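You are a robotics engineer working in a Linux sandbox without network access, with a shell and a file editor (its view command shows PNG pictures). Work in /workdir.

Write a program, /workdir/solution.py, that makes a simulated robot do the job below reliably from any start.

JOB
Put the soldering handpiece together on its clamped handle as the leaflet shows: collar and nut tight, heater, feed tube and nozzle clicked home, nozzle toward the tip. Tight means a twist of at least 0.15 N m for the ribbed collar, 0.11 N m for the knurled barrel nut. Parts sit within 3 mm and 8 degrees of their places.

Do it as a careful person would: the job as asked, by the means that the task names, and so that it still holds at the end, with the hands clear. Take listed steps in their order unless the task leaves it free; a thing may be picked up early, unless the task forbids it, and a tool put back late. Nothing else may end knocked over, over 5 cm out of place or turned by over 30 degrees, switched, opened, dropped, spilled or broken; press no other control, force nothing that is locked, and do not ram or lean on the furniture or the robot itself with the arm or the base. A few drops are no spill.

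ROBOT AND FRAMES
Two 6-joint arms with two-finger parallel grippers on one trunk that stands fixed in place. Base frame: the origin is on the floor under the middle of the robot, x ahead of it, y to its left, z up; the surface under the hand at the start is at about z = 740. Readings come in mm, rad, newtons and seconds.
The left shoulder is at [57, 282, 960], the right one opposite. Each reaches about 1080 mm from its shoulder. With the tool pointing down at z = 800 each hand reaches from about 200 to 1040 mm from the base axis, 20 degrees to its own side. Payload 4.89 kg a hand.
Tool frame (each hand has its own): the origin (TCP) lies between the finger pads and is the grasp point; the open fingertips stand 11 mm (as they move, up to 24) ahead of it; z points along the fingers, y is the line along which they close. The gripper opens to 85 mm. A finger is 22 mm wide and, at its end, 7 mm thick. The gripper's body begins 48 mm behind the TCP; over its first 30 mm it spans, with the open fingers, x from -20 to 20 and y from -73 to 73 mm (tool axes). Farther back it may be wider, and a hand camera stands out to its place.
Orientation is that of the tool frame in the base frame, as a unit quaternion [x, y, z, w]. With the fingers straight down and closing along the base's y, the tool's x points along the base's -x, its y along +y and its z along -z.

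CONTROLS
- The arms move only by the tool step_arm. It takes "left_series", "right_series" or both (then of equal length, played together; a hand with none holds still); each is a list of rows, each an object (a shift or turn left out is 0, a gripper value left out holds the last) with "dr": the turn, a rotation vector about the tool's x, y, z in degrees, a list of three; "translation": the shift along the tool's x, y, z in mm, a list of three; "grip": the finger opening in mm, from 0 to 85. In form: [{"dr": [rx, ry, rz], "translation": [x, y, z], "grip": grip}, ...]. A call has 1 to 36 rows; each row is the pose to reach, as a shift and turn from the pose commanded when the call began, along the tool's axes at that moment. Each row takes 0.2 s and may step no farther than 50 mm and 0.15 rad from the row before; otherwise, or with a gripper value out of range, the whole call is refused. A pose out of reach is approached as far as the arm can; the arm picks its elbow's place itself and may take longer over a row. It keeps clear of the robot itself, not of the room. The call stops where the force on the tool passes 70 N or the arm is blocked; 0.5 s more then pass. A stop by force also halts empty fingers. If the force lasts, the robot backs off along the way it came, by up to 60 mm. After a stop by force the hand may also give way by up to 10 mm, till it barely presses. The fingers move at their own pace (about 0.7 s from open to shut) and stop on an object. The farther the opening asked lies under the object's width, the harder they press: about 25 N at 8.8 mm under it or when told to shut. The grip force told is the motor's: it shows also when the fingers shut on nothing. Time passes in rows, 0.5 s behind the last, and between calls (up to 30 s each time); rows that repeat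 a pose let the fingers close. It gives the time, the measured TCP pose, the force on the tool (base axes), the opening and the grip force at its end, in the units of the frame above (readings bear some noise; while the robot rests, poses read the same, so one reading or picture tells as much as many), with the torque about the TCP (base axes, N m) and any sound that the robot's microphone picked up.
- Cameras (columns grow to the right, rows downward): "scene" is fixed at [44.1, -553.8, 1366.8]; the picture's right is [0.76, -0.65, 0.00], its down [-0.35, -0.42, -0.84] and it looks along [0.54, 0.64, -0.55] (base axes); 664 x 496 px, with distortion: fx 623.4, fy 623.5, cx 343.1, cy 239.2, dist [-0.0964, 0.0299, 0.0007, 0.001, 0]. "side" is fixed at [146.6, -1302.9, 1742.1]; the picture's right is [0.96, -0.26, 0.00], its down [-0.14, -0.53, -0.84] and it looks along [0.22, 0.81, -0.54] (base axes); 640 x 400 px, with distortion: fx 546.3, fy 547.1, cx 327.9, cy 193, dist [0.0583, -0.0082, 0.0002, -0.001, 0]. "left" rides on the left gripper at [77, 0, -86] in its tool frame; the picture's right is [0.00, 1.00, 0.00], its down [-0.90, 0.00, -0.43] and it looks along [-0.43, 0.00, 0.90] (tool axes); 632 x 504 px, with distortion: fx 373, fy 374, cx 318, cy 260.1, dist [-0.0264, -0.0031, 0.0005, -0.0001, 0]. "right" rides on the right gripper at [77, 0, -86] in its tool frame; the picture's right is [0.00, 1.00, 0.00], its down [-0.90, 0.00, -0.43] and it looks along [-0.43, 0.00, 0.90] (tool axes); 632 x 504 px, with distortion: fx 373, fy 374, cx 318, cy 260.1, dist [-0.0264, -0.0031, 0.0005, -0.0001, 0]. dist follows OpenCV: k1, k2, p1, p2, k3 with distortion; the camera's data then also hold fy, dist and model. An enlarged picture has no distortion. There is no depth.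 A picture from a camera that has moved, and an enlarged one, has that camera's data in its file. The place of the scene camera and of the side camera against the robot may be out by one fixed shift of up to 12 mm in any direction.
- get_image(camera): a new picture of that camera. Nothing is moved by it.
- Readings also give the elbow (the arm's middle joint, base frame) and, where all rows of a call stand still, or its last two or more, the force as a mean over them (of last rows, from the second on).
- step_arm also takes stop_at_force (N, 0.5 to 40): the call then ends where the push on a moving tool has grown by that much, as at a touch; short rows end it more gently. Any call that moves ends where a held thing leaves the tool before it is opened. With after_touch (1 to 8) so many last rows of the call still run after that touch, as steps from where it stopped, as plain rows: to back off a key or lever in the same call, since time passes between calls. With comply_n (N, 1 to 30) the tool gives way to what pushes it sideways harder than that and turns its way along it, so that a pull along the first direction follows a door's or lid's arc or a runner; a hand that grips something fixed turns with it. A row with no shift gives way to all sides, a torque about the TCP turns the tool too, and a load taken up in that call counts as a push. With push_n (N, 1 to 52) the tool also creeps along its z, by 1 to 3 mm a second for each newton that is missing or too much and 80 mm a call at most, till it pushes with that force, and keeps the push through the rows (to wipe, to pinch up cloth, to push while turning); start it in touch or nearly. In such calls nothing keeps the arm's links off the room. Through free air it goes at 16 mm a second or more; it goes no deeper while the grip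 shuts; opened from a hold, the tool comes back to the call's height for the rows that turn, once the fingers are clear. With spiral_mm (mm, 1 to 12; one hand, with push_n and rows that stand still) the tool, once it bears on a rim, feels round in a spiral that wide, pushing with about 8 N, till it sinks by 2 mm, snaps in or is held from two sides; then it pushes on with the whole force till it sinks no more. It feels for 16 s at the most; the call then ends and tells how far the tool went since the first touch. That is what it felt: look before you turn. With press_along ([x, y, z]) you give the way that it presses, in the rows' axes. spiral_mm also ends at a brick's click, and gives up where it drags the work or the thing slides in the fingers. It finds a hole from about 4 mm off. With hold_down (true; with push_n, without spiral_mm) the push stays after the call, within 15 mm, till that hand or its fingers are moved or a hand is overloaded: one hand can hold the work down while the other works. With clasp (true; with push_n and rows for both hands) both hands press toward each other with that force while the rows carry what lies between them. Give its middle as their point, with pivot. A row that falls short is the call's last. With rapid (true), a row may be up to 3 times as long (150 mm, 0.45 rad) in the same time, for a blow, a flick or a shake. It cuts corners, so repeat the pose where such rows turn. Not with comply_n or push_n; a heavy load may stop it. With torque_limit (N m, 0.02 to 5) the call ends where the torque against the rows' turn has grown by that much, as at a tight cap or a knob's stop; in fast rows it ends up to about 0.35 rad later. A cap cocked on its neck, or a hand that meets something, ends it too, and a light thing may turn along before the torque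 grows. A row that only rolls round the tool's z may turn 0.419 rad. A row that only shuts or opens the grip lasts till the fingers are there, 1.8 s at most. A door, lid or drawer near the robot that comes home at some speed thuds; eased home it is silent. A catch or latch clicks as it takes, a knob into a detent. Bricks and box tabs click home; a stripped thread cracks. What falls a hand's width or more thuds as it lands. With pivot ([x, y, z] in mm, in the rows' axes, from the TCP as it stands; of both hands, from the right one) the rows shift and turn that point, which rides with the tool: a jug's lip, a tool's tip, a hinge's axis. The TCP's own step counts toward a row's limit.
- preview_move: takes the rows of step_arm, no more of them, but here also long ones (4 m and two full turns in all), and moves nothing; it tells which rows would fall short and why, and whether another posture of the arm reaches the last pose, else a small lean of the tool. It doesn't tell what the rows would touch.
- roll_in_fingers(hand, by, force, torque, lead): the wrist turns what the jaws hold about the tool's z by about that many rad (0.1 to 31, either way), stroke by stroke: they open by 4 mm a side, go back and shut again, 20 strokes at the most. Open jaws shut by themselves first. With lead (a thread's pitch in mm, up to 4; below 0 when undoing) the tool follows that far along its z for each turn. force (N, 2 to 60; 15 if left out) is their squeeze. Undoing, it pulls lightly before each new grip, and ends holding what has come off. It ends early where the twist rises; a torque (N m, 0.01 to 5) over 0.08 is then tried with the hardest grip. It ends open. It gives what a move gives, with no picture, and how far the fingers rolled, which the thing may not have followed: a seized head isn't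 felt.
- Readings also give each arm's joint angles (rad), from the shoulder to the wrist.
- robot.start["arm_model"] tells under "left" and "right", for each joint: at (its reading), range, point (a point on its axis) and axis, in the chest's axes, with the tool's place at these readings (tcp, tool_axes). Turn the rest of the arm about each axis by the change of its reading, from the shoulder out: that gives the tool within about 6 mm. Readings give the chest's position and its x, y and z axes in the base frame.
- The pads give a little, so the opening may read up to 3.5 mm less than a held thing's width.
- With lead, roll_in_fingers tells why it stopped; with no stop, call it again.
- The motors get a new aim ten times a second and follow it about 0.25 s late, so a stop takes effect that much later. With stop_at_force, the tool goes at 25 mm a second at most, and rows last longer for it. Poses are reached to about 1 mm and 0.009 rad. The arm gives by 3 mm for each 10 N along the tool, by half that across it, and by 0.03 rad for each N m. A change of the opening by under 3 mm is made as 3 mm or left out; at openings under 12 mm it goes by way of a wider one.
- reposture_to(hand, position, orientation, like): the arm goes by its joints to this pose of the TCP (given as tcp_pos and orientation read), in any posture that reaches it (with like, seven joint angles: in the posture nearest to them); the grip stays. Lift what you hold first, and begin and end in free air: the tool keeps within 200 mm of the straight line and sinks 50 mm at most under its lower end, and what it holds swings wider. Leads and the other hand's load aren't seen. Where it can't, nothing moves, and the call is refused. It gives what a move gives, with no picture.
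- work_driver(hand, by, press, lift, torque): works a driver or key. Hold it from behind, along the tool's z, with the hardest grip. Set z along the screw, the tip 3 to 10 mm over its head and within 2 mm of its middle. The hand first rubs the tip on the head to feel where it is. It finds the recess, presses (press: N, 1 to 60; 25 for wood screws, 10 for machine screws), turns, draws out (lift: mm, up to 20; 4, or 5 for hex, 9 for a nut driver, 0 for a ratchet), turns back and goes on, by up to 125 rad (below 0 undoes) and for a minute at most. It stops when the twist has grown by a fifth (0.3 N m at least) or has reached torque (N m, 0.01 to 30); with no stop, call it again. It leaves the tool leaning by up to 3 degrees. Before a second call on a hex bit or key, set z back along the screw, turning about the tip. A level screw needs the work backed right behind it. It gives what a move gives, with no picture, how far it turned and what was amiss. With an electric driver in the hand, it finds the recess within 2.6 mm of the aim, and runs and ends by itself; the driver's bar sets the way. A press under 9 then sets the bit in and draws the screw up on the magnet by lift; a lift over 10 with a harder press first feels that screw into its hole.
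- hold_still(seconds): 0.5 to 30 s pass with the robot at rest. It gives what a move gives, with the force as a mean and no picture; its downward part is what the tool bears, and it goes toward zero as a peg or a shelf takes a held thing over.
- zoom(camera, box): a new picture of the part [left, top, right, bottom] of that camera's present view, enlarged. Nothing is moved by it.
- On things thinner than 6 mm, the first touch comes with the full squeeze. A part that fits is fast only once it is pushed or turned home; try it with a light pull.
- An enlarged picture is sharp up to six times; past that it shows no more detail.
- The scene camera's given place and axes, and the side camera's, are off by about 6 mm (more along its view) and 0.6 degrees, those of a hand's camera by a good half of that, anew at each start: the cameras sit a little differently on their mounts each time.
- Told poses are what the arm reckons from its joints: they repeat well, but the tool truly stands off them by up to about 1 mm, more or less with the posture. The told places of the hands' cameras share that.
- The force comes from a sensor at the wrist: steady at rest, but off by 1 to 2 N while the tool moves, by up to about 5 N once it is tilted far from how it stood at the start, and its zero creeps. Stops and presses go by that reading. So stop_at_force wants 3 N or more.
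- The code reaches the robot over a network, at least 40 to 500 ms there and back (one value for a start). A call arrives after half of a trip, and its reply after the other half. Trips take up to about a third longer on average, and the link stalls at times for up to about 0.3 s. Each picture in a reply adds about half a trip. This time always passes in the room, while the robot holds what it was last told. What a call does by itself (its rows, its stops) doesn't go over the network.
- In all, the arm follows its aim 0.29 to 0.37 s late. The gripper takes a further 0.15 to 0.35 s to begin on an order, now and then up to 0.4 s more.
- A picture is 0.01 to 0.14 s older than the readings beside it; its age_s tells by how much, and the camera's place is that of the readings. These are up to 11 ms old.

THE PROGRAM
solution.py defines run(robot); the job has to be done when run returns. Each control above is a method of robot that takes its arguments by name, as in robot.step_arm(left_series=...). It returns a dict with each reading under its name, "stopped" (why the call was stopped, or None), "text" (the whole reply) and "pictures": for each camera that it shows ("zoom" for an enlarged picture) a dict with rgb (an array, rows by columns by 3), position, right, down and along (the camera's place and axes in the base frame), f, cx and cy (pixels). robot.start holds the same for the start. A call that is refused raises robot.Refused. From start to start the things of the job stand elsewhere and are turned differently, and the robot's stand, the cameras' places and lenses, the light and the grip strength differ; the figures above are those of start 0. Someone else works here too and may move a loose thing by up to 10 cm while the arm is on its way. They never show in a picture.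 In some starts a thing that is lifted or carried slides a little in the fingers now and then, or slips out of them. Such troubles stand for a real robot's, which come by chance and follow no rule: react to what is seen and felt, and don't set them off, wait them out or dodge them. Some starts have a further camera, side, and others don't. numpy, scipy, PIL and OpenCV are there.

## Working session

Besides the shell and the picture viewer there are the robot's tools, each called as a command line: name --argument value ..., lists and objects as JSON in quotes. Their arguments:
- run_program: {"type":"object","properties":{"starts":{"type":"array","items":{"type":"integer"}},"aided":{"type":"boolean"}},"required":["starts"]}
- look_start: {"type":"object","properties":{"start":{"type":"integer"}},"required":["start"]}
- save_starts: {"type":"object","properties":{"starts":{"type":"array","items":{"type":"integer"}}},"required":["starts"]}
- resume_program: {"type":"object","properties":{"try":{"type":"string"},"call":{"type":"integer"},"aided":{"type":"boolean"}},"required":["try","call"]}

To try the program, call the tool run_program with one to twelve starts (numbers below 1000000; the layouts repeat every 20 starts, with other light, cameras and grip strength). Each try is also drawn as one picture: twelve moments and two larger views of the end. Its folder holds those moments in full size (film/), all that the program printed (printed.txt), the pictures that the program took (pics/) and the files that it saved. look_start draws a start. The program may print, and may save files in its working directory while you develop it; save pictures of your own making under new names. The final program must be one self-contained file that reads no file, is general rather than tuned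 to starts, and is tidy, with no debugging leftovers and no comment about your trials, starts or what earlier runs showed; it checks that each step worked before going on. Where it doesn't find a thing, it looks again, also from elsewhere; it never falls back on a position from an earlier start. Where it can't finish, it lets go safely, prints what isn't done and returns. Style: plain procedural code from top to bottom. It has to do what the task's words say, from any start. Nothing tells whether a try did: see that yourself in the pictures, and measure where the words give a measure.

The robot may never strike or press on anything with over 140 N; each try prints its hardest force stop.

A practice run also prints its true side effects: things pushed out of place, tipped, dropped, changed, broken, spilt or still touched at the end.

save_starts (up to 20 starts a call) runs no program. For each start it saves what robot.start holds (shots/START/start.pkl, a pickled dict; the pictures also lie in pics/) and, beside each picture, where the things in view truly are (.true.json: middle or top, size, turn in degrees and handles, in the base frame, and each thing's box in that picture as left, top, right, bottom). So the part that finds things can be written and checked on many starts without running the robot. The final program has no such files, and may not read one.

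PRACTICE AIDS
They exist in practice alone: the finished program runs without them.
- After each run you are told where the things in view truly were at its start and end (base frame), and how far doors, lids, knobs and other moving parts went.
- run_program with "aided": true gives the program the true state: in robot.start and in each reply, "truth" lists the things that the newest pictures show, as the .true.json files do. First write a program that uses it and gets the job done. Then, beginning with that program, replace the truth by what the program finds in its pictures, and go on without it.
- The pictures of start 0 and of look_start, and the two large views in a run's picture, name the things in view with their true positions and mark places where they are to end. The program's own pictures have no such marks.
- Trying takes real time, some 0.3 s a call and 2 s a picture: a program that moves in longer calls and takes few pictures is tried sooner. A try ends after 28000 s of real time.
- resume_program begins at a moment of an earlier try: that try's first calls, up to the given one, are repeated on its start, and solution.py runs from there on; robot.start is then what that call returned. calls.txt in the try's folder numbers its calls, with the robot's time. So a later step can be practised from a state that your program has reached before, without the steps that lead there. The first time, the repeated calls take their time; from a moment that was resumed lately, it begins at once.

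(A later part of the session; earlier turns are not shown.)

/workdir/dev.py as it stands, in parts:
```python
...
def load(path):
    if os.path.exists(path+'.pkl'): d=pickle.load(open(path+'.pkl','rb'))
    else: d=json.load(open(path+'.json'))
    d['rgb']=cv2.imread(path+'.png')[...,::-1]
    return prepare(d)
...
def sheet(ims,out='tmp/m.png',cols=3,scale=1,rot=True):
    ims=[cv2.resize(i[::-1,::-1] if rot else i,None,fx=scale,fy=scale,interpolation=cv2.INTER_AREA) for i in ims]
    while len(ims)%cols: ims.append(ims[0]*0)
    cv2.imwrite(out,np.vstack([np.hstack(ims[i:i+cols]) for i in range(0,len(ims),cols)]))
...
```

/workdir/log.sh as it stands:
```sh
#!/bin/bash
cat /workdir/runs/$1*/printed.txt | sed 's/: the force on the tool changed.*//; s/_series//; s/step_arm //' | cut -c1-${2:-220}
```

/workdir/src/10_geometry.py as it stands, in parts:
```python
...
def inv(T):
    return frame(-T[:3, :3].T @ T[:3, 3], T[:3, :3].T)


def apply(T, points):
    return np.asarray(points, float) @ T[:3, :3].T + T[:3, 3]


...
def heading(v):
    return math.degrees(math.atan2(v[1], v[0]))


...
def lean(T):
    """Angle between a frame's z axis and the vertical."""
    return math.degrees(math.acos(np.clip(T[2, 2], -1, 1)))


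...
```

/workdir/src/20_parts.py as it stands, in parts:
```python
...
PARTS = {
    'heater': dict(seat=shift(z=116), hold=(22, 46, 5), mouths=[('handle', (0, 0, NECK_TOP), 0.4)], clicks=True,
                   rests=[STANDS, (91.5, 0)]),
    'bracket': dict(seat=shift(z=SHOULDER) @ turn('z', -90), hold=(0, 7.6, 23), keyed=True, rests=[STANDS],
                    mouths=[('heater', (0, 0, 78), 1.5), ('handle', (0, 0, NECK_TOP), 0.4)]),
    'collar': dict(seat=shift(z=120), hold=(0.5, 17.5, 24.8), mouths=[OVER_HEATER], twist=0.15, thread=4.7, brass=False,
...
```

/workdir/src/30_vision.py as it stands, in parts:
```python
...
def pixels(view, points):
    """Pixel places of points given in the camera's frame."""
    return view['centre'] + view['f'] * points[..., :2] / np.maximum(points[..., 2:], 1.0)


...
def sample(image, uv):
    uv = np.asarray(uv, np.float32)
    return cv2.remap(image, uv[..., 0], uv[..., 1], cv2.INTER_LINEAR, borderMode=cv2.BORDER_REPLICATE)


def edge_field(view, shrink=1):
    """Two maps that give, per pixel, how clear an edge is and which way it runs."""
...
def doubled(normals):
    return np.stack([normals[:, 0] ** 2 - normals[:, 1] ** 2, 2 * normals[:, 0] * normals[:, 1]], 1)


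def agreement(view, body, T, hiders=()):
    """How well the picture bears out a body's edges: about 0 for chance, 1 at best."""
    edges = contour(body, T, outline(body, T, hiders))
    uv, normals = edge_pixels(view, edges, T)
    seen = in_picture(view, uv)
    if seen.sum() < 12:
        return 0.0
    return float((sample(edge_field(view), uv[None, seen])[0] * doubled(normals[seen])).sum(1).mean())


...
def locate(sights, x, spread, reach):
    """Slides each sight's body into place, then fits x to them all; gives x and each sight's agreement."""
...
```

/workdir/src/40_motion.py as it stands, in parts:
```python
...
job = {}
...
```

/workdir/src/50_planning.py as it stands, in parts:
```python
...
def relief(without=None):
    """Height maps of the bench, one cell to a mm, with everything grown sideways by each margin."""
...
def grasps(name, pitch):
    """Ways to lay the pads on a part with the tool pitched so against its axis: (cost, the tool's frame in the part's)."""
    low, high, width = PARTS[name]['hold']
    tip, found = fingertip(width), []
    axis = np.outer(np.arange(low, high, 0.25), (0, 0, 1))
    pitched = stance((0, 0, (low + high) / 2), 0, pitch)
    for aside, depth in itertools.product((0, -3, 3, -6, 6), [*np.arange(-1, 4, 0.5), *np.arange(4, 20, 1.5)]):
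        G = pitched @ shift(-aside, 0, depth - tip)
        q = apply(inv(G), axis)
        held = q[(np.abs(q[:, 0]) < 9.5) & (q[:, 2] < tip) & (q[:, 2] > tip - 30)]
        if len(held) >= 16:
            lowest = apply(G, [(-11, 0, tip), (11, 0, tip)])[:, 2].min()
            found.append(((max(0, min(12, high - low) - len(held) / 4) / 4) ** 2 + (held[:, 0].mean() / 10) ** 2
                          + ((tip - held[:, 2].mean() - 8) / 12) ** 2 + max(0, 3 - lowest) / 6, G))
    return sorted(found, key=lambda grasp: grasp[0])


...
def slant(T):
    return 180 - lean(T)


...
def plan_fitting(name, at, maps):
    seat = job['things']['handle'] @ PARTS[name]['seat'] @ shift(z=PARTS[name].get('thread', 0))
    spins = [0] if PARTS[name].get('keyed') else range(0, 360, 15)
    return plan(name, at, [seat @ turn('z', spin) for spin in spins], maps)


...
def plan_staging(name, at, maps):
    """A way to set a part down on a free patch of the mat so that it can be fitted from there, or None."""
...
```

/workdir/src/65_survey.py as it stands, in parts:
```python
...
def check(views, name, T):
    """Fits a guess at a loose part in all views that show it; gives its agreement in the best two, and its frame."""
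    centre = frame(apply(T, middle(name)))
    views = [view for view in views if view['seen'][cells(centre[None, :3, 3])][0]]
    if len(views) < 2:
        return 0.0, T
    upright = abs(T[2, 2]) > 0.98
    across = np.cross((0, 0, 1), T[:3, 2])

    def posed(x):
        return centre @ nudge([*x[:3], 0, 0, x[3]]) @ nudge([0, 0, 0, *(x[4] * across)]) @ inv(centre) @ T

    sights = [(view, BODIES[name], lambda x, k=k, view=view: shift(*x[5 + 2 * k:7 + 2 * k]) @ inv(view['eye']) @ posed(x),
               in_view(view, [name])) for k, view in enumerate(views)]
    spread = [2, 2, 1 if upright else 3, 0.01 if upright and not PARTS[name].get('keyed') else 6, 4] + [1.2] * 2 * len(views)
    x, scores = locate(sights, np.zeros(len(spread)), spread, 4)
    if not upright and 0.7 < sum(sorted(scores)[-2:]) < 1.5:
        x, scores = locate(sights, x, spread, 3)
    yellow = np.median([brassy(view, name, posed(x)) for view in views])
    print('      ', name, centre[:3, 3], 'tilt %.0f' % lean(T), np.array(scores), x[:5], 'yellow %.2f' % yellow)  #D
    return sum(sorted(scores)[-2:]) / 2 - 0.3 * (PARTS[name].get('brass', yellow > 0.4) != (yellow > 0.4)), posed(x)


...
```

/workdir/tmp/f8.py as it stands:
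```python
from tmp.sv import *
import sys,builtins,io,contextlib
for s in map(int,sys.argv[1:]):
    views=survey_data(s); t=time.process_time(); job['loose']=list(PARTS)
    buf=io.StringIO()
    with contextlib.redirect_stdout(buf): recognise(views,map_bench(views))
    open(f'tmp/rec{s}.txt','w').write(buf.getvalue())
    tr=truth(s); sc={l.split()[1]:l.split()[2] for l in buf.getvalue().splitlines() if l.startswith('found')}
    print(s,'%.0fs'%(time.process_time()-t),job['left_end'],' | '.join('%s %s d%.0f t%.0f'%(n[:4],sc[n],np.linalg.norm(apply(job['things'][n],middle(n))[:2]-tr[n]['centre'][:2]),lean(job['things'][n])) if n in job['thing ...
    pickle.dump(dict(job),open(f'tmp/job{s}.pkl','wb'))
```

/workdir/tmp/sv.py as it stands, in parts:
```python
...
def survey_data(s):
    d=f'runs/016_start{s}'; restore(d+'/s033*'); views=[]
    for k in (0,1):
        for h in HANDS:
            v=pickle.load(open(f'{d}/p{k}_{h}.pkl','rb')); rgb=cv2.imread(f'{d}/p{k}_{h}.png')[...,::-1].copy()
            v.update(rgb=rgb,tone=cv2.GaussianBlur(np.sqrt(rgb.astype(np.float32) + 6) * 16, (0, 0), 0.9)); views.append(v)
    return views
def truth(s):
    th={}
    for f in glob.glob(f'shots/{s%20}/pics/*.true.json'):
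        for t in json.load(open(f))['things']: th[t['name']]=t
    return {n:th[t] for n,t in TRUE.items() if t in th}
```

```bash
cd /workdir; python3 - <<'EOF'
p='src/30_vision.py'; s=open(p).read()
s=s.replace('''    return float((sample(edge_field(view), uv[None, seen])[0] * doubled(normals[seen])).sum(1).mean())''','''    return float((sample(edge_field(view), uv[None, seen])[0] * doubled(normals[seen])).sum() / max(seen.sum(), 40))''')
open(p,'w').write(s)
p='src/65_survey.py'; s=open(p).read()
s=s.replace('''    x, scores = locate(sights, np.zeros(len(spread)), spread, 4)
    if not upright and 0.7 < sum(sorted(scores)[-2:]) < 1.5:
        x, scores = locate(sights, x, spread, 3)
''','''    score = None
    for yaw in (0, 7, -7):
        if score is None or spread[3] > 1 and 0.42 < score < 0.72:
            y, scores = locate(sights, np.eye(len(spread))[3] * yaw, spread, 4)
            if score is None or np.sort(scores)[-2:].mean() > score:
                x, score = y, np.sort(scores)[-2:].mean()
''')
s=s.replace("return sum(sorted(scores)[-2:]) / 2 - 0.3","return score - 0.3")
s=s.replace("'tilt %.0f' % lean(T), np.array(scores)","'tilt %.0f' % lean(T), np.array([score, score])")
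open(p,'w').write(s)
EOF
export OMP_NUM_THREADS=1; (./py tmp/f8.py 20 23 24 25 26 28 > tmp/o1.txt 2>&1 &  ./py tmp/f8.py 31 32 34 35 36 > tmp/o2.txt 2>&1; wait); cat tmp/o1.txt tmp/o2.txt
cat > tmp/p2.py <<'EOF'
from tmp.sv import *
import sys
def desc(w): return '%s c%.1f sl %.0f/%.0f op %d/%d yaw %.0f'%(w['hand'][0],w['cost'],slant(w['start']@w['grasp']),slant(w['goal']@w['grasp']),w['open_to_take'],w['open_to_leave'],heading(-(w['goal']@w['grasp'])[:3,0])) if w else 'NONE'
for s in map(int,sys.argv[1:]):
    job.update(pickle.load(open(f'tmp/job{s}.pkl','rb'))); print(s,job['things']['handle'][:3,3])
    for n in PARTS:
        t=time.time(); maps=relief(n); at=job['things'][n]
        w=plan_fitting(n,at,maps); out=desc(w)
        if not w:
            w=plan_staging(n,at,maps); out+=' stage: '+desc(w)
            if w: out+=' at %s then '%w['goal'][:2,3]+desc(plan_fitting(n,w['goal'],maps))
        print('   %-8s %.0fs'%(n,time.time()-t),out,flush=True)
        job['things'][n]=job['things']['handle']@PARTS[n]['seat']
EOF
(./py tmp/p2.py 20 23 24 25 26 28 > tmp/o1.txt 2>&1 &  ./py tmp/p2.py 31 32 34 35 36 > tmp/o2.txt 2>&1; wait); cat tmp/o1.txt tmp/o2.txt
```

```text
20 42s 589 heat 0.80 d1 t0 | brac 0.82 d10 t0 | coll 0.81 d2 t110 | spac 0.93 d2 t0 | tip 0.76 d1 t0 | barr 0.90 d1 t0 | nut 0.93 d2 t0 | tube 0.79 d2 t0 | nozz 0.71 d8 t0
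23 41s 599 heat 0.79 d3 t0 | brac 0.80 d10 t0 | coll 0.86 d1 t110 | spac 0.93 d1 t0 | tip 0.75 d2 t0 | barr 0.86 d2 t0 | nut 0.94 d1 t0 | tube 0.76 d1 t0 | nozz 0.71 d8 t0
24 56s 584 heat 0.78 d1 t0 | brac 0.78 d13 t0 | coll 0.65 d1 t109 | spac 0.92 d1 t0 | tip 0.74 d1 t0 | barr 0.86 d1 t0 | nut 0.90 d1 t0 | tube 0.78 d1 t0 | nozz 0.69 d8 t0
25 62s 584 heat 0.80 d2 t0 | brac 0.82 d10 t0 | coll 0.67 d3 t109 | spac 0.93 d2 t0 | tip 0.75 d2 t0 | barr 0.91 d1 t0 | nut 0.93 d2 t0 | tube 0.78 d2 t0 | nozz 0.73 d7 t0
26 31s 587 heat 0.75 d1 t0 | brac 0.78 d12 t0 | coll 0.79 d1 t109 | spac 0.92 d1 t0 | tip 0.72 d0 t0 | barr 0.88 d1 t0 | nut 0.97 d1 t0 | tube 0.77 d1 t0 | nozz 0.69 d8 t0
28 33s 599 heat 0.77 d1 t0 | brac 0.81 d11 t0 | coll 0.75 d2 t109 | spac 0.92 d2 t0 | tip 0.75 d1 t0 | barr 0.70 d2 t94 | nut 0.91 d1 t0 | tube 0.76 d1 t0 | nozz 0.72 d7 t0
31 62s 599 heat 0.78 d5 t0 | brac 0.82 d14 t0 | coll 0.87 d1 t110 | spac 0.92 d4 t0 | tip 0.72 d4 t0 | barr 0.91 d2 t0 | nut 0.92 d3 t0 | tube 0.77 d1 t0 | nozz 0.74 d8 t0
32 50s 584 heat 0.73 d2 t0 | brac 0.77 d14 t0 | coll 0.82 d2 t110 | spac 0.88 d2 t0 | tip 0.74 d2 t0 | barr 0.88 d3 t0 | nut 0.91 d2 t0 | tube 0.78 d3 t0 | nozz 0.71 d8 t0
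34 49s 590 heat 0.79 d1 t0 | brac 0.77 d12 t0 | coll 0.79 d2 t110 | spac 0.88 d1 t0 | tip 0.74 d1 t0 | barr 0.87 d1 t0 | nut 0.92 d1 t0 | tube 0.77 d0 t0 | nozz 0.73 d9 t0
35 36s 590 heat 0.76 d1 t0 | brac 0.83 d13 t0 | coll 0.78 d1 t109 | spac 0.93 d1 t0 | tip 0.74 d1 t0 | barr 0.88 d1 t0 | nut 0.93 d1 t0 | tube 0.77 d0 t0 | nozz 0.69 d9 t0
36 35s 599 heat 0.74 d1 t0 | brac 0.80 d11 t0 | coll 0.71 d2 t110 | spac 0.91 d1 t0 | tip 0.75 d1 t0 | barr 0.88 d0 t0 | nut 0.92 d1 t0 | tube 0.75 d1 t0 | nozz 0.72 d8 t0
20 [559.78  30.71 740.42]
   heater   1s l c0.0 sl 0/0 op 19/19 yaw -30
   bracket  48s NONE stage: l c1.2 sl 0/0 op 34/37 yaw 16 at [410.  31.] then r c2.7 sl 25/25 op 37/28 yaw 75
   collar   2s NONE stage: r c3.3 sl 20/20 op 36/39 yaw 135 at [420.37  20.63] then l c2.7 sl 40/70 op 39/36 yaw 60
   spacer   1s r c0.2 sl 0/0 op 23/17 yaw 30
   tip      1s l c0.2 sl 0/0 op 23/17 yaw -30
   barrel   1s l c0.2 sl 0/0 op 27/21 yaw -30
   nut      1s l c0.5 sl 0/0 op 37/34 yaw -30
   tube     2s r c0.6 sl 10/10 op 24/15 yaw 60
   nozzle   1s r c1.1 sl 0/0 op 24/21 yaw -90
23 [559.31 129.71 740.35]
   heater   0s l c0.0 sl 0/0 op 19/19 yaw -15
   bracket  46s NONE stage: l c0.9 sl 0/0 op 37/37 yaw -4 at [409. 130.] then r c2.7 sl 25/25 op 37/28 yaw 90
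   collar   1s NONE stage: r c2.8 sl 20/20 op 39/39 yaw 135 at [419.39 119.61] then l c2.7 sl 40/70 op 39/36 yaw 60
   spacer   1s l c0.2 sl 0/0 op 23/20 yaw -15
   tip      0s l c0.1 sl 0/0 op 23/20 yaw -15
   barrel   1s l c0.1 sl 0/0 op 27/24 yaw -15
   nut      1s r c0.6 sl 10/10 op 37/34 yaw 45
   tube     2s r c0.5 sl 10/10 op 24/18 yaw 75
   nozzle   1s l c1.0 sl 0/0 op 24/21 yaw -105
24 [559.85  29.89 740.36]
   heater   0s l c0.0 sl 0/0 op 19/19 yaw -30
   bracket  4s l c3.3 sl 25/25 op 37/28 yaw -105
   collar   2s NONE stage: l c2.6 sl 1/1 op 39/39 yaw -45 at [420.41  19.59] then l c2.6 sl 39/70 op 39/36 yaw 60
   spacer   1s r c0.3 sl 0/0 op 23/20 yaw 30
   tip      1s l c0.2 sl 0/0 op 23/17 yaw -30
   barrel   0s l c0.1 sl 0/0 op 27/24 yaw -30
   nut      1s l c2.2 sl 10/10 op 37/34 yaw -30
   tube     2s r c0.6 sl 10/10 op 24/15 yaw 60
   nozzle   1s r c1.1 sl 0/0 op 24/21 yaw -90
25 [609.41  29.82 739.88]
   heater   0s l c0.0 sl 0/0 op 19/19 yaw -30
   bracket  2s r c2.8 sl 25/25 op 37/28 yaw 75
   collar   2s NONE stage: l c5.4 sl 21/21 op 36/39 yaw -135 at [451.58  31.58] then l c2.7 sl 39/70 op 39/36 yaw -30
   spacer   1s l c0.1 sl 0/0 op 23/20 yaw -30
   tip      1s l c0.1 sl 0/0 op 23/20 yaw -30
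   barrel   1s l c0.2 sl 0/0 op 27/24 yaw -30
   nut      1s l c0.5 sl 10/10 op 37/34 yaw -30
   tube     1s r c0.6 sl 10/10 op 24/15 yaw 60
   nozzle   1s r c1.2 sl 0/0 op 24/21 yaw -90
26 [560.1   29.98 739.74]
   heater   0s l c0.0 sl 0/0 op 19/19 yaw -30
   bracket  4s l c3.2 sl 25/25 op 37/28 yaw -105
   collar   0s l c2.5 sl 39/70 op 39/36 yaw -30
   spacer   1s l c0.2 sl 0/0 op 23/20 yaw -30
   tip      0s l c0.1 sl 0/0 op 23/20 yaw -30
   barrel   0s l c0.1 sl 0/0 op 27/24 yaw -30
   nut      1s r c0.4 sl 0/0 op 37/34 yaw 30
   tube     2s r c0.6 sl 10/10 op 24/15 yaw 60
   nozzle   1s r c1.1 sl 0/0 op 24/21 yaw -90
28 [609.51 129.71 740.14]
   heater   0s l c0.0 sl 0/0 op 19/19 yaw -15
   bracket  4s r c3.1 sl 25/25 op 37/28 yaw 90
   collar   2s NONE stage: l c2.7 sl 9/9 op 39/39 yaw -45 at [482.59  90.41] then l c2.8 sl 39/70 op 39/36 yaw -15
   spacer   1s l c0.3 sl 0/0 op 23/20 yaw -15
   tip      0s l c0.1 sl 0/0 op 23/20 yaw -15
   barrel   2s NONE stage: l c2.6 sl 6/6 op 27/27 yaw -45 at [475.53  97.47] then l c1.7 sl 24/70 op 27/24 yaw -15
   nut      1s l c0.4 sl 0/0 op 37/34 yaw -15
   tube     2s r c0.7 sl 15/15 op 24/18 yaw 75
   nozzle   1s l c1.3 sl 0/0 op 24/21 yaw -105
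31 [660.    80.02 740.82]
   heater   1s l c0.1 sl 0/0 op 19/19 yaw -15
   bracket  5s l c2.7 sl 25/25 op 37/28 yaw -75
   collar   2s NONE stage: r c3.8 sl 10/10 op 39/39 yaw 45 at [490.61  62.61] then l c2.7 sl 40/70 op 39/36 yaw -15
   spacer   1s l c0.4 sl 0/0 op 23/20 yaw -15
   tip      1s l c0.2 sl 0/0 op 23/20 yaw -15
   barrel   1s l c0.4 sl 10/10 op 27/24 yaw -15
   nut      1s l c0.6 sl 0/0 op 37/34 yaw -15
   tube     2s r c0.8 sl 15/15 op 24/18 yaw 75
   nozzle   1s r c1.9 sl 0/0 op 24/21 yaw -90
32 [559.98  29.28 739.92]
   heater   1s l c0.0 sl 0/0 op 19/19 yaw -30
   bracket  2s r c4.0 sl 25/25 op 34/28 yaw 90
   collar   2s NONE stage: l c4.0 sl 10/10 op 36/39 yaw -90 at [410.    43.64] then l c2.7 sl 40/70 op 39/36 yaw -30
   spacer   13s NONE stage: NONE
   tip      1s l c0.2 sl 0/0 op 23/17 yaw -30
   barrel   1s r c0.3 sl 10/10 op 27/21 yaw 30
   nut      2s r c0.4 sl 10/10 op 37/34 yaw 30
   tube     2s r c0.6 sl 10/10 op 24/15 yaw 60
   nozzle   1s r c1.1 sl 0/0 op 24/21 yaw -90
34 [560.3   30.08 739.73]
   heater   1s l c0.0 sl 0/0 op 19/19 yaw -30
   bracket  43s NONE stage: l c1.2 sl 0/0 op 37/37 yaw -54 at [410.  30.] then l c2.6 sl 25/25 op 37/28 yaw -75
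   collar   0s r c2.8 sl 40/70 op 39/36 yaw 30
   spacer   1s l c0.2 sl 0/0 op 23/17 yaw -30
   tip      1s l c0.2 sl 0/0 op 23/17 yaw -30
   barrel   0s l c0.1 sl 0/0 op 27/24 yaw -30
   nut      1s l c0.5 sl 0/0 op 37/34 yaw -30
   tube     2s r c0.6 sl 10/10 op 24/15 yaw 60
   nozzle   1s r c1.1 sl 0/0 op 24/21 yaw -90
35 [560.17  30.28 739.65]
   heater   1s l c0.0 sl 0/0 op 19/19 yaw -30
   bracket  47s NONE stage: l c0.7 sl 0/0 op 37/37 yaw -33 at [410.  30.] then l c2.7 sl 25/25 op 37/28 yaw -75
   collar   0s r c3.1 sl 39/70 op 39/36 yaw 30
   spacer   1s r c0.2 sl 0/0 op 23/17 yaw 30
   tip      1s l c0.2 sl 0/0 op 23/17 yaw -30
   barrel   1s r c0.2 sl 0/0 op 27/21 yaw 30
   nut      1s l c0.6 sl 0/0 op 37/34 yaw -30
   tube     2s r c0.7 sl 10/10 op 24/15 yaw 60
   nozzle   1s r c1.2 sl 0/0 op 24/21 yaw -90
36 [560.41  79.81 740.11]
   heater   1s l c0.0 sl 0/0 op 19/19 yaw -15
   bracket  46s NONE stage: r c1.5 sl 0/0 op 34/37 yaw 53 at [370. 104.] then r c2.6 sl 25/25 op 37/28 yaw 75
   collar   0s r c2.8 sl 40/70 op 39/36 yaw 30
   spacer   1s l c0.1 sl 0/0 op 23/20 yaw -15
   tip      0s l c0.1 sl 0/0 op 23/20 yaw -15
   barrel   0s l c0.1 sl 0/0 op 27/24 yaw -15
   nut      1s l c0.5 sl 0/0 op 37/34 yaw -15
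   tube     1s r c0.5 sl 10/10 op 24/18 yaw 75
   nozzle   1s l c1.3 sl 0/0 op 24/21 yaw -105
```

```bash
cd /workdir; cat > tmp/f10.py <<'EOF'
from tmp.sv import *
s=32
views=survey_data(s); job.update(pickle.load(open(f'tmp/job{s}.pkl','rb')))
print(truth(s)['spacer'],job['things']['spacer'][:3,3]-job['things']['handle'][:3,3])
ims=[]
for v in views:
    p=job['things']['handle'][:3,3]+(15,-10,20)
    uv=pixels(v,apply(inv(v['eye']),p))
    im=(255*(v['rgb'][...,::-1]/255.)**.6).astype(np.uint8)
    ims.append(cv2.resize(cv2.getRectSubPix(im,(400,400),tuple(map(float,uv))),None,fx=2,fy=2,interpolation=cv2.INTER_CUBIC))
sheet(ims,cols=2,scale=.9)
EOF
./py tmp/f10.py
```

```text
{'name': 'brass spacer', 'centre': [595.0, 19.0, 755.0], 'size': [9.0, 9.0, 15.0], 'yaw': -17.0, 'tilt': 0, 'foot_top_z': [748.0, 763.0], 'box': [26, 66, 46, 77]} [ 33.99 -11.84   7.31]
```

View /workdir/tmp/m.png

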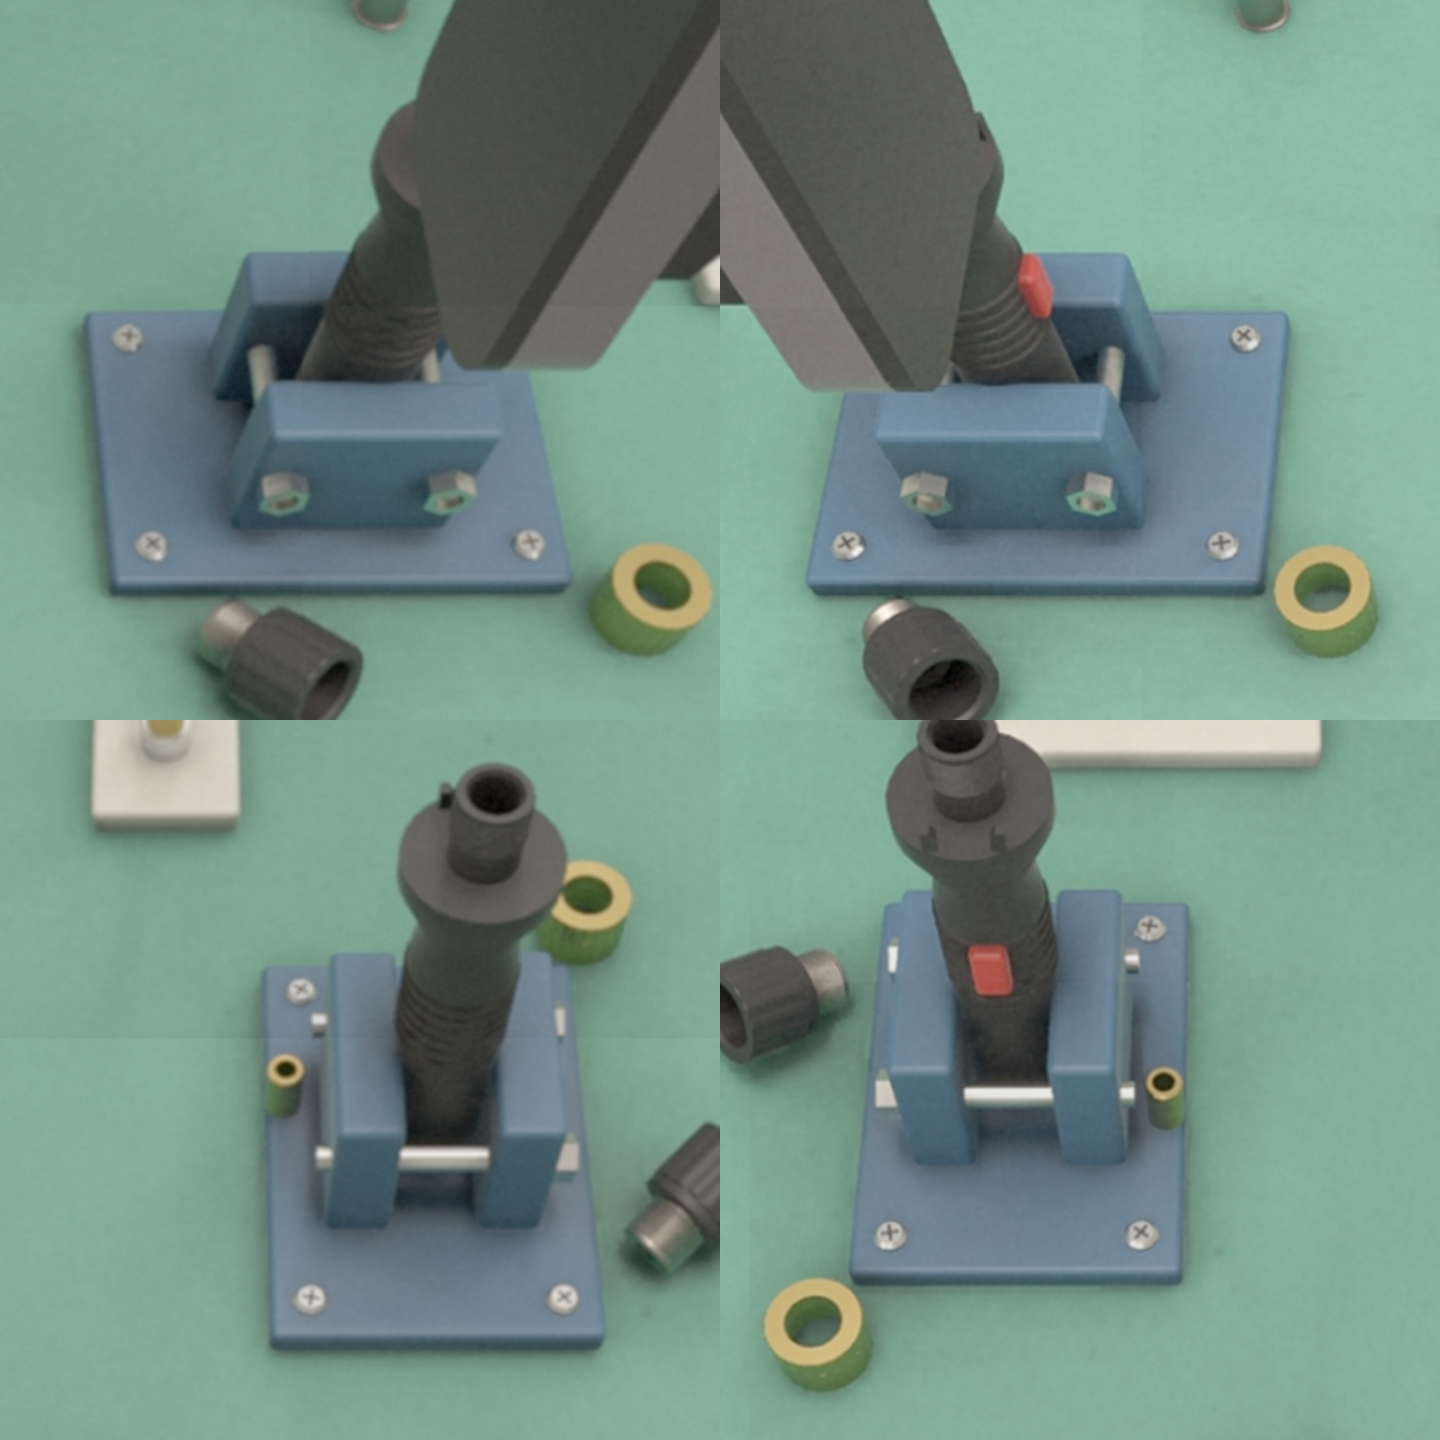

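```bash
cd /workdir; sed -i 's/itertools.product((0, -3, 3, -6, 6), /itertools.product((0, -3, 3, -6, 6, -8, 8, -9.5, 9.5), /' src/50_planning.py; ./py tmp/p2.py 32; ./log.sh 014 200 | grep -v "^cal" | tail -120
```

```text
32 [559.98  29.28 739.92]
   heater   1s l c0.0 sl 0/0 op 19/19 yaw -30
   bracket  4s r c4.0 sl 25/25 op 34/28 yaw 90
   collar   2s NONE stage: l c4.0 sl 10/10 op 36/39 yaw -90 at [410.    43.64] then l c2.7 sl 40/70 op 39/36 yaw -30
   spacer   4s l c8.5 sl 20/20 op 14/17 yaw -30
   tip      1s l c0.2 sl 0/0 op 23/17 yaw -30
   barrel   1s r c0.3 sl 10/10 op 27/21 yaw 30
   nut      2s r c0.4 sl 10/10 op 37/34 yaw 30
   tube     2s r c0.6 sl 10/10 op 24/15 yaw 60
   nozzle   1s r c1.1 sl 0/0 op 24/21 yaw -90
spacer left 0.2926340534602437 slant 0.0 0.0 [ 0.    0.   27.15] 23 17 0.5489775000000001
confirm spacer 0.8871839250824686 [ 0.82  1.26 -0.  ]
   #128 t=362 {'left': 5, 'stop_at_force': 6} [411.6, -26.4, 766.6] F [-0.1, 0.0, 0.3] w 23.5 | 
gauge spacer [0.91 0.82 0.   0.84] [ 0.25  0.59  0.54  0.22 -0.38 -0.   -0.39  0.65  0.88  0.04 -0.15  0.    0.97 -1.52 -0.86]
align spacer off [0.62 0.72 4.98] askew [ 0.36 -0.49  0.  ]
gauge spacer [0.9  0.85 0.   0.83] [-0.04 -0.    0.06 -0.    0.01 -0.    0.01  0.58  0.82  0.08 -0.14  0.    0.75 -1.36 -0.91]
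align spacer off [-0.75  0.   -0.21] askew [-0.07 -0.24  0.  ]
gauge spacer [0.92 0.85 0.   0.86] [-0.24  0.02  0.34  0.07 -0.08 -0.    0.12  0.35  0.38  0.07 -0.11  0.    0.77 -1.06 -0.5 ]
align spacer off [-0.6   0.51  0.37] askew [0.23 0.13 0.  ]
gauge spacer [0.92 0.87 0.   0.85] [-0.03 -0.    0.05 -0.   -0.07 -0.    0.02  0.38  0.24  0.07 -0.12  0.    0.82 -1.11 -0.34]
align spacer off [-0.25 -0.16  0.46] askew [0.22 0.05 0.  ]
== snap aligned_spacer call 143 t 377.1 cpu 4
   #144 t=381 {'left': 12, 'stop_at_force': 4} [560.2, 29.0, 952.1] F [-0.5, 0.5, 0.1] w 8.8 | 
   #145 t=385 {'left': 20, 'stop_at_force': 4} [560.0, 29.3, 917.7] F [0.3, 0.2, 0.8] w 8.8 | stopped in row 20 (left hand)
depth spacer True 1.0826389543619825
examine spacer 0.8176740443281871 [ 0.66 -0.93 -0.54] [-0.01  0.05 -0.23  0.18 -0.18 -0.  ]
over seat spacer 0.8516561794301651
== snap placed_spacer call 148 t 388.0 cpu 5
tip left 0.1536781135690948 slant 0.0 0.0 [ 0.   0.  38.9] 23 17 0.8146623279999998
confirm tip 0.7683674688016634 [ 0.36  0.64 -0.  ]
   #154 t=401 {'left': 11, 'stop_at_force': 6} [550.4, 240.7, 787.1] F [0.0, 0.4, 0.1] w 22.9 | 
gauge tip [0.84 0.85 0.95 0.8 ] [ 0.    0.49  0.6  -0.11  0.41 -0.   -0.05  0.43  0.43  0.01 -0.07  0.    0.93 -1.23 -0.27]
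align tip off [0.19 0.52 5.33] askew [0.01 0.57 0.  ]
gauge tip [0.81 0.86 0.83 0.77] [-0.04 -0.01  0.06 -0.02 -0.   -0.   -0.15  0.39  0.39 -0.05 -0.04  0.    0.98 -1.19 -0.27]
align tip off [-0.12 -0.21  0.16] askew [-0.  -0.2 -0. ]
== snap aligned_tip call 163 t 413.3 cpu 7
   #164 t=417 {'left': 12, 'stop_at_force': 4} [559.9, 29.7, 964.9] F [0.1, 0.0, 0.3] w 8.8 | 
   #165 t=420 {'left': 13, 'stop_at_force': 4} [560.0, 29.6, 945.8] F [-0.3, 0.3, 1.1] w 8.8 | stopped in row 12 (left hand)
depth tip True 1.3577633001548293
examine tip 0.6869532509726155 [ 0.76 -1.   -0.57] [-0.13  0.1  -0.11 -0.25 -0.02 -0.  ]
over seat tip 1.2513580452305177
== snap placed_tip call 168 t 422.6 cpu 7
barrel left 0.12581704985941622 slant 0.0 0.0 [ 0.    0.   51.38] 27 24 0.5769642640000008
confirm barrel 0.8765726608029684 [0.21 0.78 0.  ]
   #173 t=433 {'left': 7, 'stop_at_force': 6} [513.4, -66.2, 791.2] F [0.4, 0.0, -0.1] w 27.3 | 
gauge barrel [0.87 0.84 0.77 0.75] [-0.65  0.66  1.38  0.5  -0.65 -0.   -0.87  0.99  0.55  0.03  0.   -0.    1.05 -1.94 -0.34]
align barrel off [-0.22  0.96  5.77] askew [ 0.58 -0.38  0.  ]
gauge barrel [0.88 0.85 0.78 0.73] [ 0.22  0.01 -0.35  0.04 -0.16 -0.   -0.52  0.93  0.31  0.04  0.01 -0.    0.85 -1.81 -0.22]
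align barrel off [ 0.6  -0.09 -0.14] askew [ 0.19 -0.32 -0.  ]
gauge barrel [0.85 0.85 0.8  0.73] [-0.05  0.01 -0.02  0.05  0.09 -0.   -0.52  0.77  0.13  0.04 -0.   -0.    0.81 -1.68 -0.05]
align barrel off [-0.22 -0.12 -0.16] askew [ 0.23 -0.24 -0.  ]
== snap aligned_barrel call 185 t 446.9 cpu 10
   #186 t=451 {'left': 12, 'stop_at_force': 4} [560.6, 29.3, 1005.9] F [0.0, 0.3, 0.2] w 12.8 | 
   #187 t=458 {'left': 35, 'stop_at_force': 4} [560.9, 28.9, 942.5] F [-0.3, 0.4, 0.8] w 12.8 | stopped in row 35 (left hand)
depth barrel True 1.3135057651930993
examine barrel 0.7103422857010981 [ 0.92 -0.84 -0.4 ] [ 0.26 -0.17 -0.75  0.61 -0.4   0.  ]
over seat barrel 0.5616018016266935
== snap placed_barrel call 190 t 460.9 cpu 11
nut right 0.8020610653035971 slant 9.999999999999972 9.999999999999972 [ 1.51  0.   29.09] 37 31 3.756026328999999
confirm nut 0.8091055286287847 [ 1.27  0.11 -0.  ]
   #195 t=476 {'right': 5, 'stop_at_force': 6} [548.9, -155.2, 769.1] F [-0.1, -0.4, -0.7] w 36.3 | 
gauge nut [0.7  0.7  0.78 0.74] [-0.68 -0.55  0.93 -0.99 -0.35 -0.    0.43 -0.83  0.07  0.09 -0.09  0.   -1.65  1.47 -0.53]
align nut off [-0.55 -0.97  5.31] askew [-0.93 -0.56 -0.  ]
gauge nut [0.74 0.65 0.8  0.75] [ 0.04 -0.   -0.04 -0.03 -0.01  0.    0.14 -0.78  0.05  0.18 -0.07 -0.   -1.49  1.4  -0.51]
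align nut off [-0.21 -0.11  0.36] askew [-0.13  0.33 -0.  ]
   #206 t=491 {'right': 6, 'stop_at_force': 4} [558.9, 29.4, 974.3] F [-0.4, -0.2, -0.9] w 22.9 | 
gauge nut [0.75 0.92 0.77 0.7 ] [ 0.05  0.   -0.03  0.02 -0.01 -0.    0.31 -1.37 -0.89  0.07 -0.12 -0.   -2.14  1.75 -0.32]
align nut off [0.16 0.05 1.33] askew [-0.13  0.33 -0.  ]
== snap aligned_nut call 209 t 493.1 cpu 16
   #210 t=497 {'right': 12, 'stop_at_force': 4} [559.1, 29.1, 962.5] F [0.3, -0.1, -0.7] w 22.9 | 
   #211 t=502 {'right': 28, 'stop_at_force': 4} [559.0, 29.4, 917.3] F [0.3, 0.3, -0.8] w 22.9 | stopped in row 25 (right hand)
depth nut True 6.426206992909897
examine nut 0.7322999884687095 [-0.77  0.65 -0.91] [-0.24  0.17 -0.15 -0.02 -0.13 -0.  ]
over seat nut 6.2721949589720225
== snap placed_nut call 214 t 505.4 cpu 17
   #216 t=511 {'right': 10, 'stop_at_force': 5} [560.3, 29.4, 917.4] F [-0.2, 0.2, 0.1] w 35.9 | 
== snap toscrew call 216 t 510.8 cpu 17
   #217 t=563 roll_in_fingers {'hand': 'right', 'by': 12.56, 'torque': 0.165, 'lead': 0.1} [560.2, 30.6, 915.2] F [0.3, 0.1, -0.6] w 34.9 | fingers rolled: 12.566 strokes: 6
   #219 t=622 roll_in_fingers {'hand': 'right', 'by': 12.56, 'torque': 0.165, 'lead': 0.1} [559.8, 30.3, 916.8] F [-0.4, 0.2, -0.6] w 34.4 | fingers rolled: 12.217 strokes: 7 stopped: the twist at the
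   #221 t=635 roll_in_fingers {'hand': 'right', 'by': 12.56, 'torque': 0.165, 'lead': 0.1} [560.2, 30.4, 918.0] F [-0.2, 0.0, -0.7] w 34.9 | fingers rolled: 0.017 strokes: 2 stopped: the twist at the 
['stopped', 'text', 'time_s', 'chest position', 'chest axes', 'fingers rolled', 'strokes', 'truth', 'pictures'] the twist at the wrist rose to the torque asked for
examine nut 0.7371189638939333 [-0.66  0.63 -0.93] [-0.34  0.07 -3.97  0.1  -0.12 -0.  ]
over seat 2.303851648127761
== snap screwed call 224 t 637.5 cpu 17
tube right 0.6425028657338661 slant 9.999999999999972 9.999999999999972 [ 5.42  0.   64.66] 24 15 1.9553629709999996
confirm tube 0.7612638837612976 [ 1.   -0.53  0.  ]
   #229 t=650 {'right': 8, 'stop_at_force': 6} [620.5, -102.3, 812.8] F [0.2, 0.4, -0.4] w 23.5 | 
gauge tube [0.85 0.71 0.53 0.65] [-1.3  -0.17  1.26  0.24  0.43  0.    1.17  0.91  0.64  0.11  0.27  0.72 -1.49  2.34 -0.99]
align tube off [-1.02 -1.23  5.49] askew [0.21 0.21 0.  ]
gauge tube [0.84 0.69 0.56 0.62] [ 0.03 -0.01  0.02  0.05 -0.1  -0.    1.02  0.81  0.45  0.08  0.23  0.77 -1.12  1.91 -1.12]
align tube off [0.13 0.44 0.57] askew [0.25 0.12 0.  ]
gauge tube [0.82 0.71 0.58 0.64] [ 0.18 -0.07 -0.26 -0.2   0.09  0.    0.87  1.03  0.48  0.13  0.33  0.77 -1.67  2.4  -0.89]
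align tube off [ 0.55  0.01 -0.05] askew [-0.58 -0.01  0.  ]
gauge tube [0.82 0.69 0.62 0.61] [-0.25 -0.    0.3   0.03 -0.08  0.    1.03  0.86  0.56 -0.    0.23  0.72 -0.96  1.55 -1.39]
align tube off [ 0.28 -0.26 -0.28] askew [-0.42 -0.05  0.  ]
== snap aligned_tube call 244 t 667.7 cpu 23
   #245 t=672 {'right': 12, 'stop_at_force': 4} [557.9, -2.0, 917.8] F [-0.3, 0.1, 0.7] w 10.5 | stopped in row 12 (right hand)
depth tube True 2.348516501352151
   #246 t=678 {'right': 24, 'stop_at_force': 25} [558.1, -1.2, 913.4] F [-2.4, -1.9, 17.2] w 10.1 | heard: snap
depth -2.0352236032966857
examine tube 0.5685849333778058 [-0.43  0.05 -0.67] [ 0.48  0.    2.55  0.08 -0.07 -0.  ]
over seat tube 0.5132543857465635
== snap placed_tube call 249 t 680.9 cpu 24
nozzle right 1.1004336533218086 slant 0.0 0.0 [ 0.   0.  25.9] 24 21 1.2598948979999989
confirm nozzle 0.8260229219028534 [ 0.72 -0.27  0.11]
   #254 t=696 {'right': 12, 'stop_at_force': 6} [626.4, -160.0, 773.8] F [0.2, -0.6, -0.2] w 23.9 | 
gauge nozzle [0.81 0.7  0.   0.71] [ 0.13  0.5   0.57  0.4  -0.16  0.3   1.14 -0.05  0.48  0.22  0.02 -0.   -1.87  1.37 -0.5 ]
align nozzle off [-0.08  0.34  4.99] askew [ 0.41 -0.22  0.48]
== snap aligned_nozzle call 260 t 707.5 cpu 27
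   #261 t=711 {'right': 12, 'stop_at_force': 4} [560.5, 1.1, 942.2] F [0.2, -1.4, -0.1] w 10.5 | stopped in row 11 (right hand)
depth nozzle True 8.971602106373666
   #262 t=717 {'right': 24, 'stop_at_force': 25} [560.4, 1.1, 933.9] F [0.2, -0.8, 6.0] w 10.5 | heard: snap
depth 0.6724548288835877
examine nozzle 0.5217657881100328 [ 0.01  0.63 -0.89] [ 0.19 -0.04 -0.61  0.17 -0.27  1.58]
over seat nozzle 0.0662827660100902
== snap placed_nozzle call 265 t 719.8 cpu 27
```

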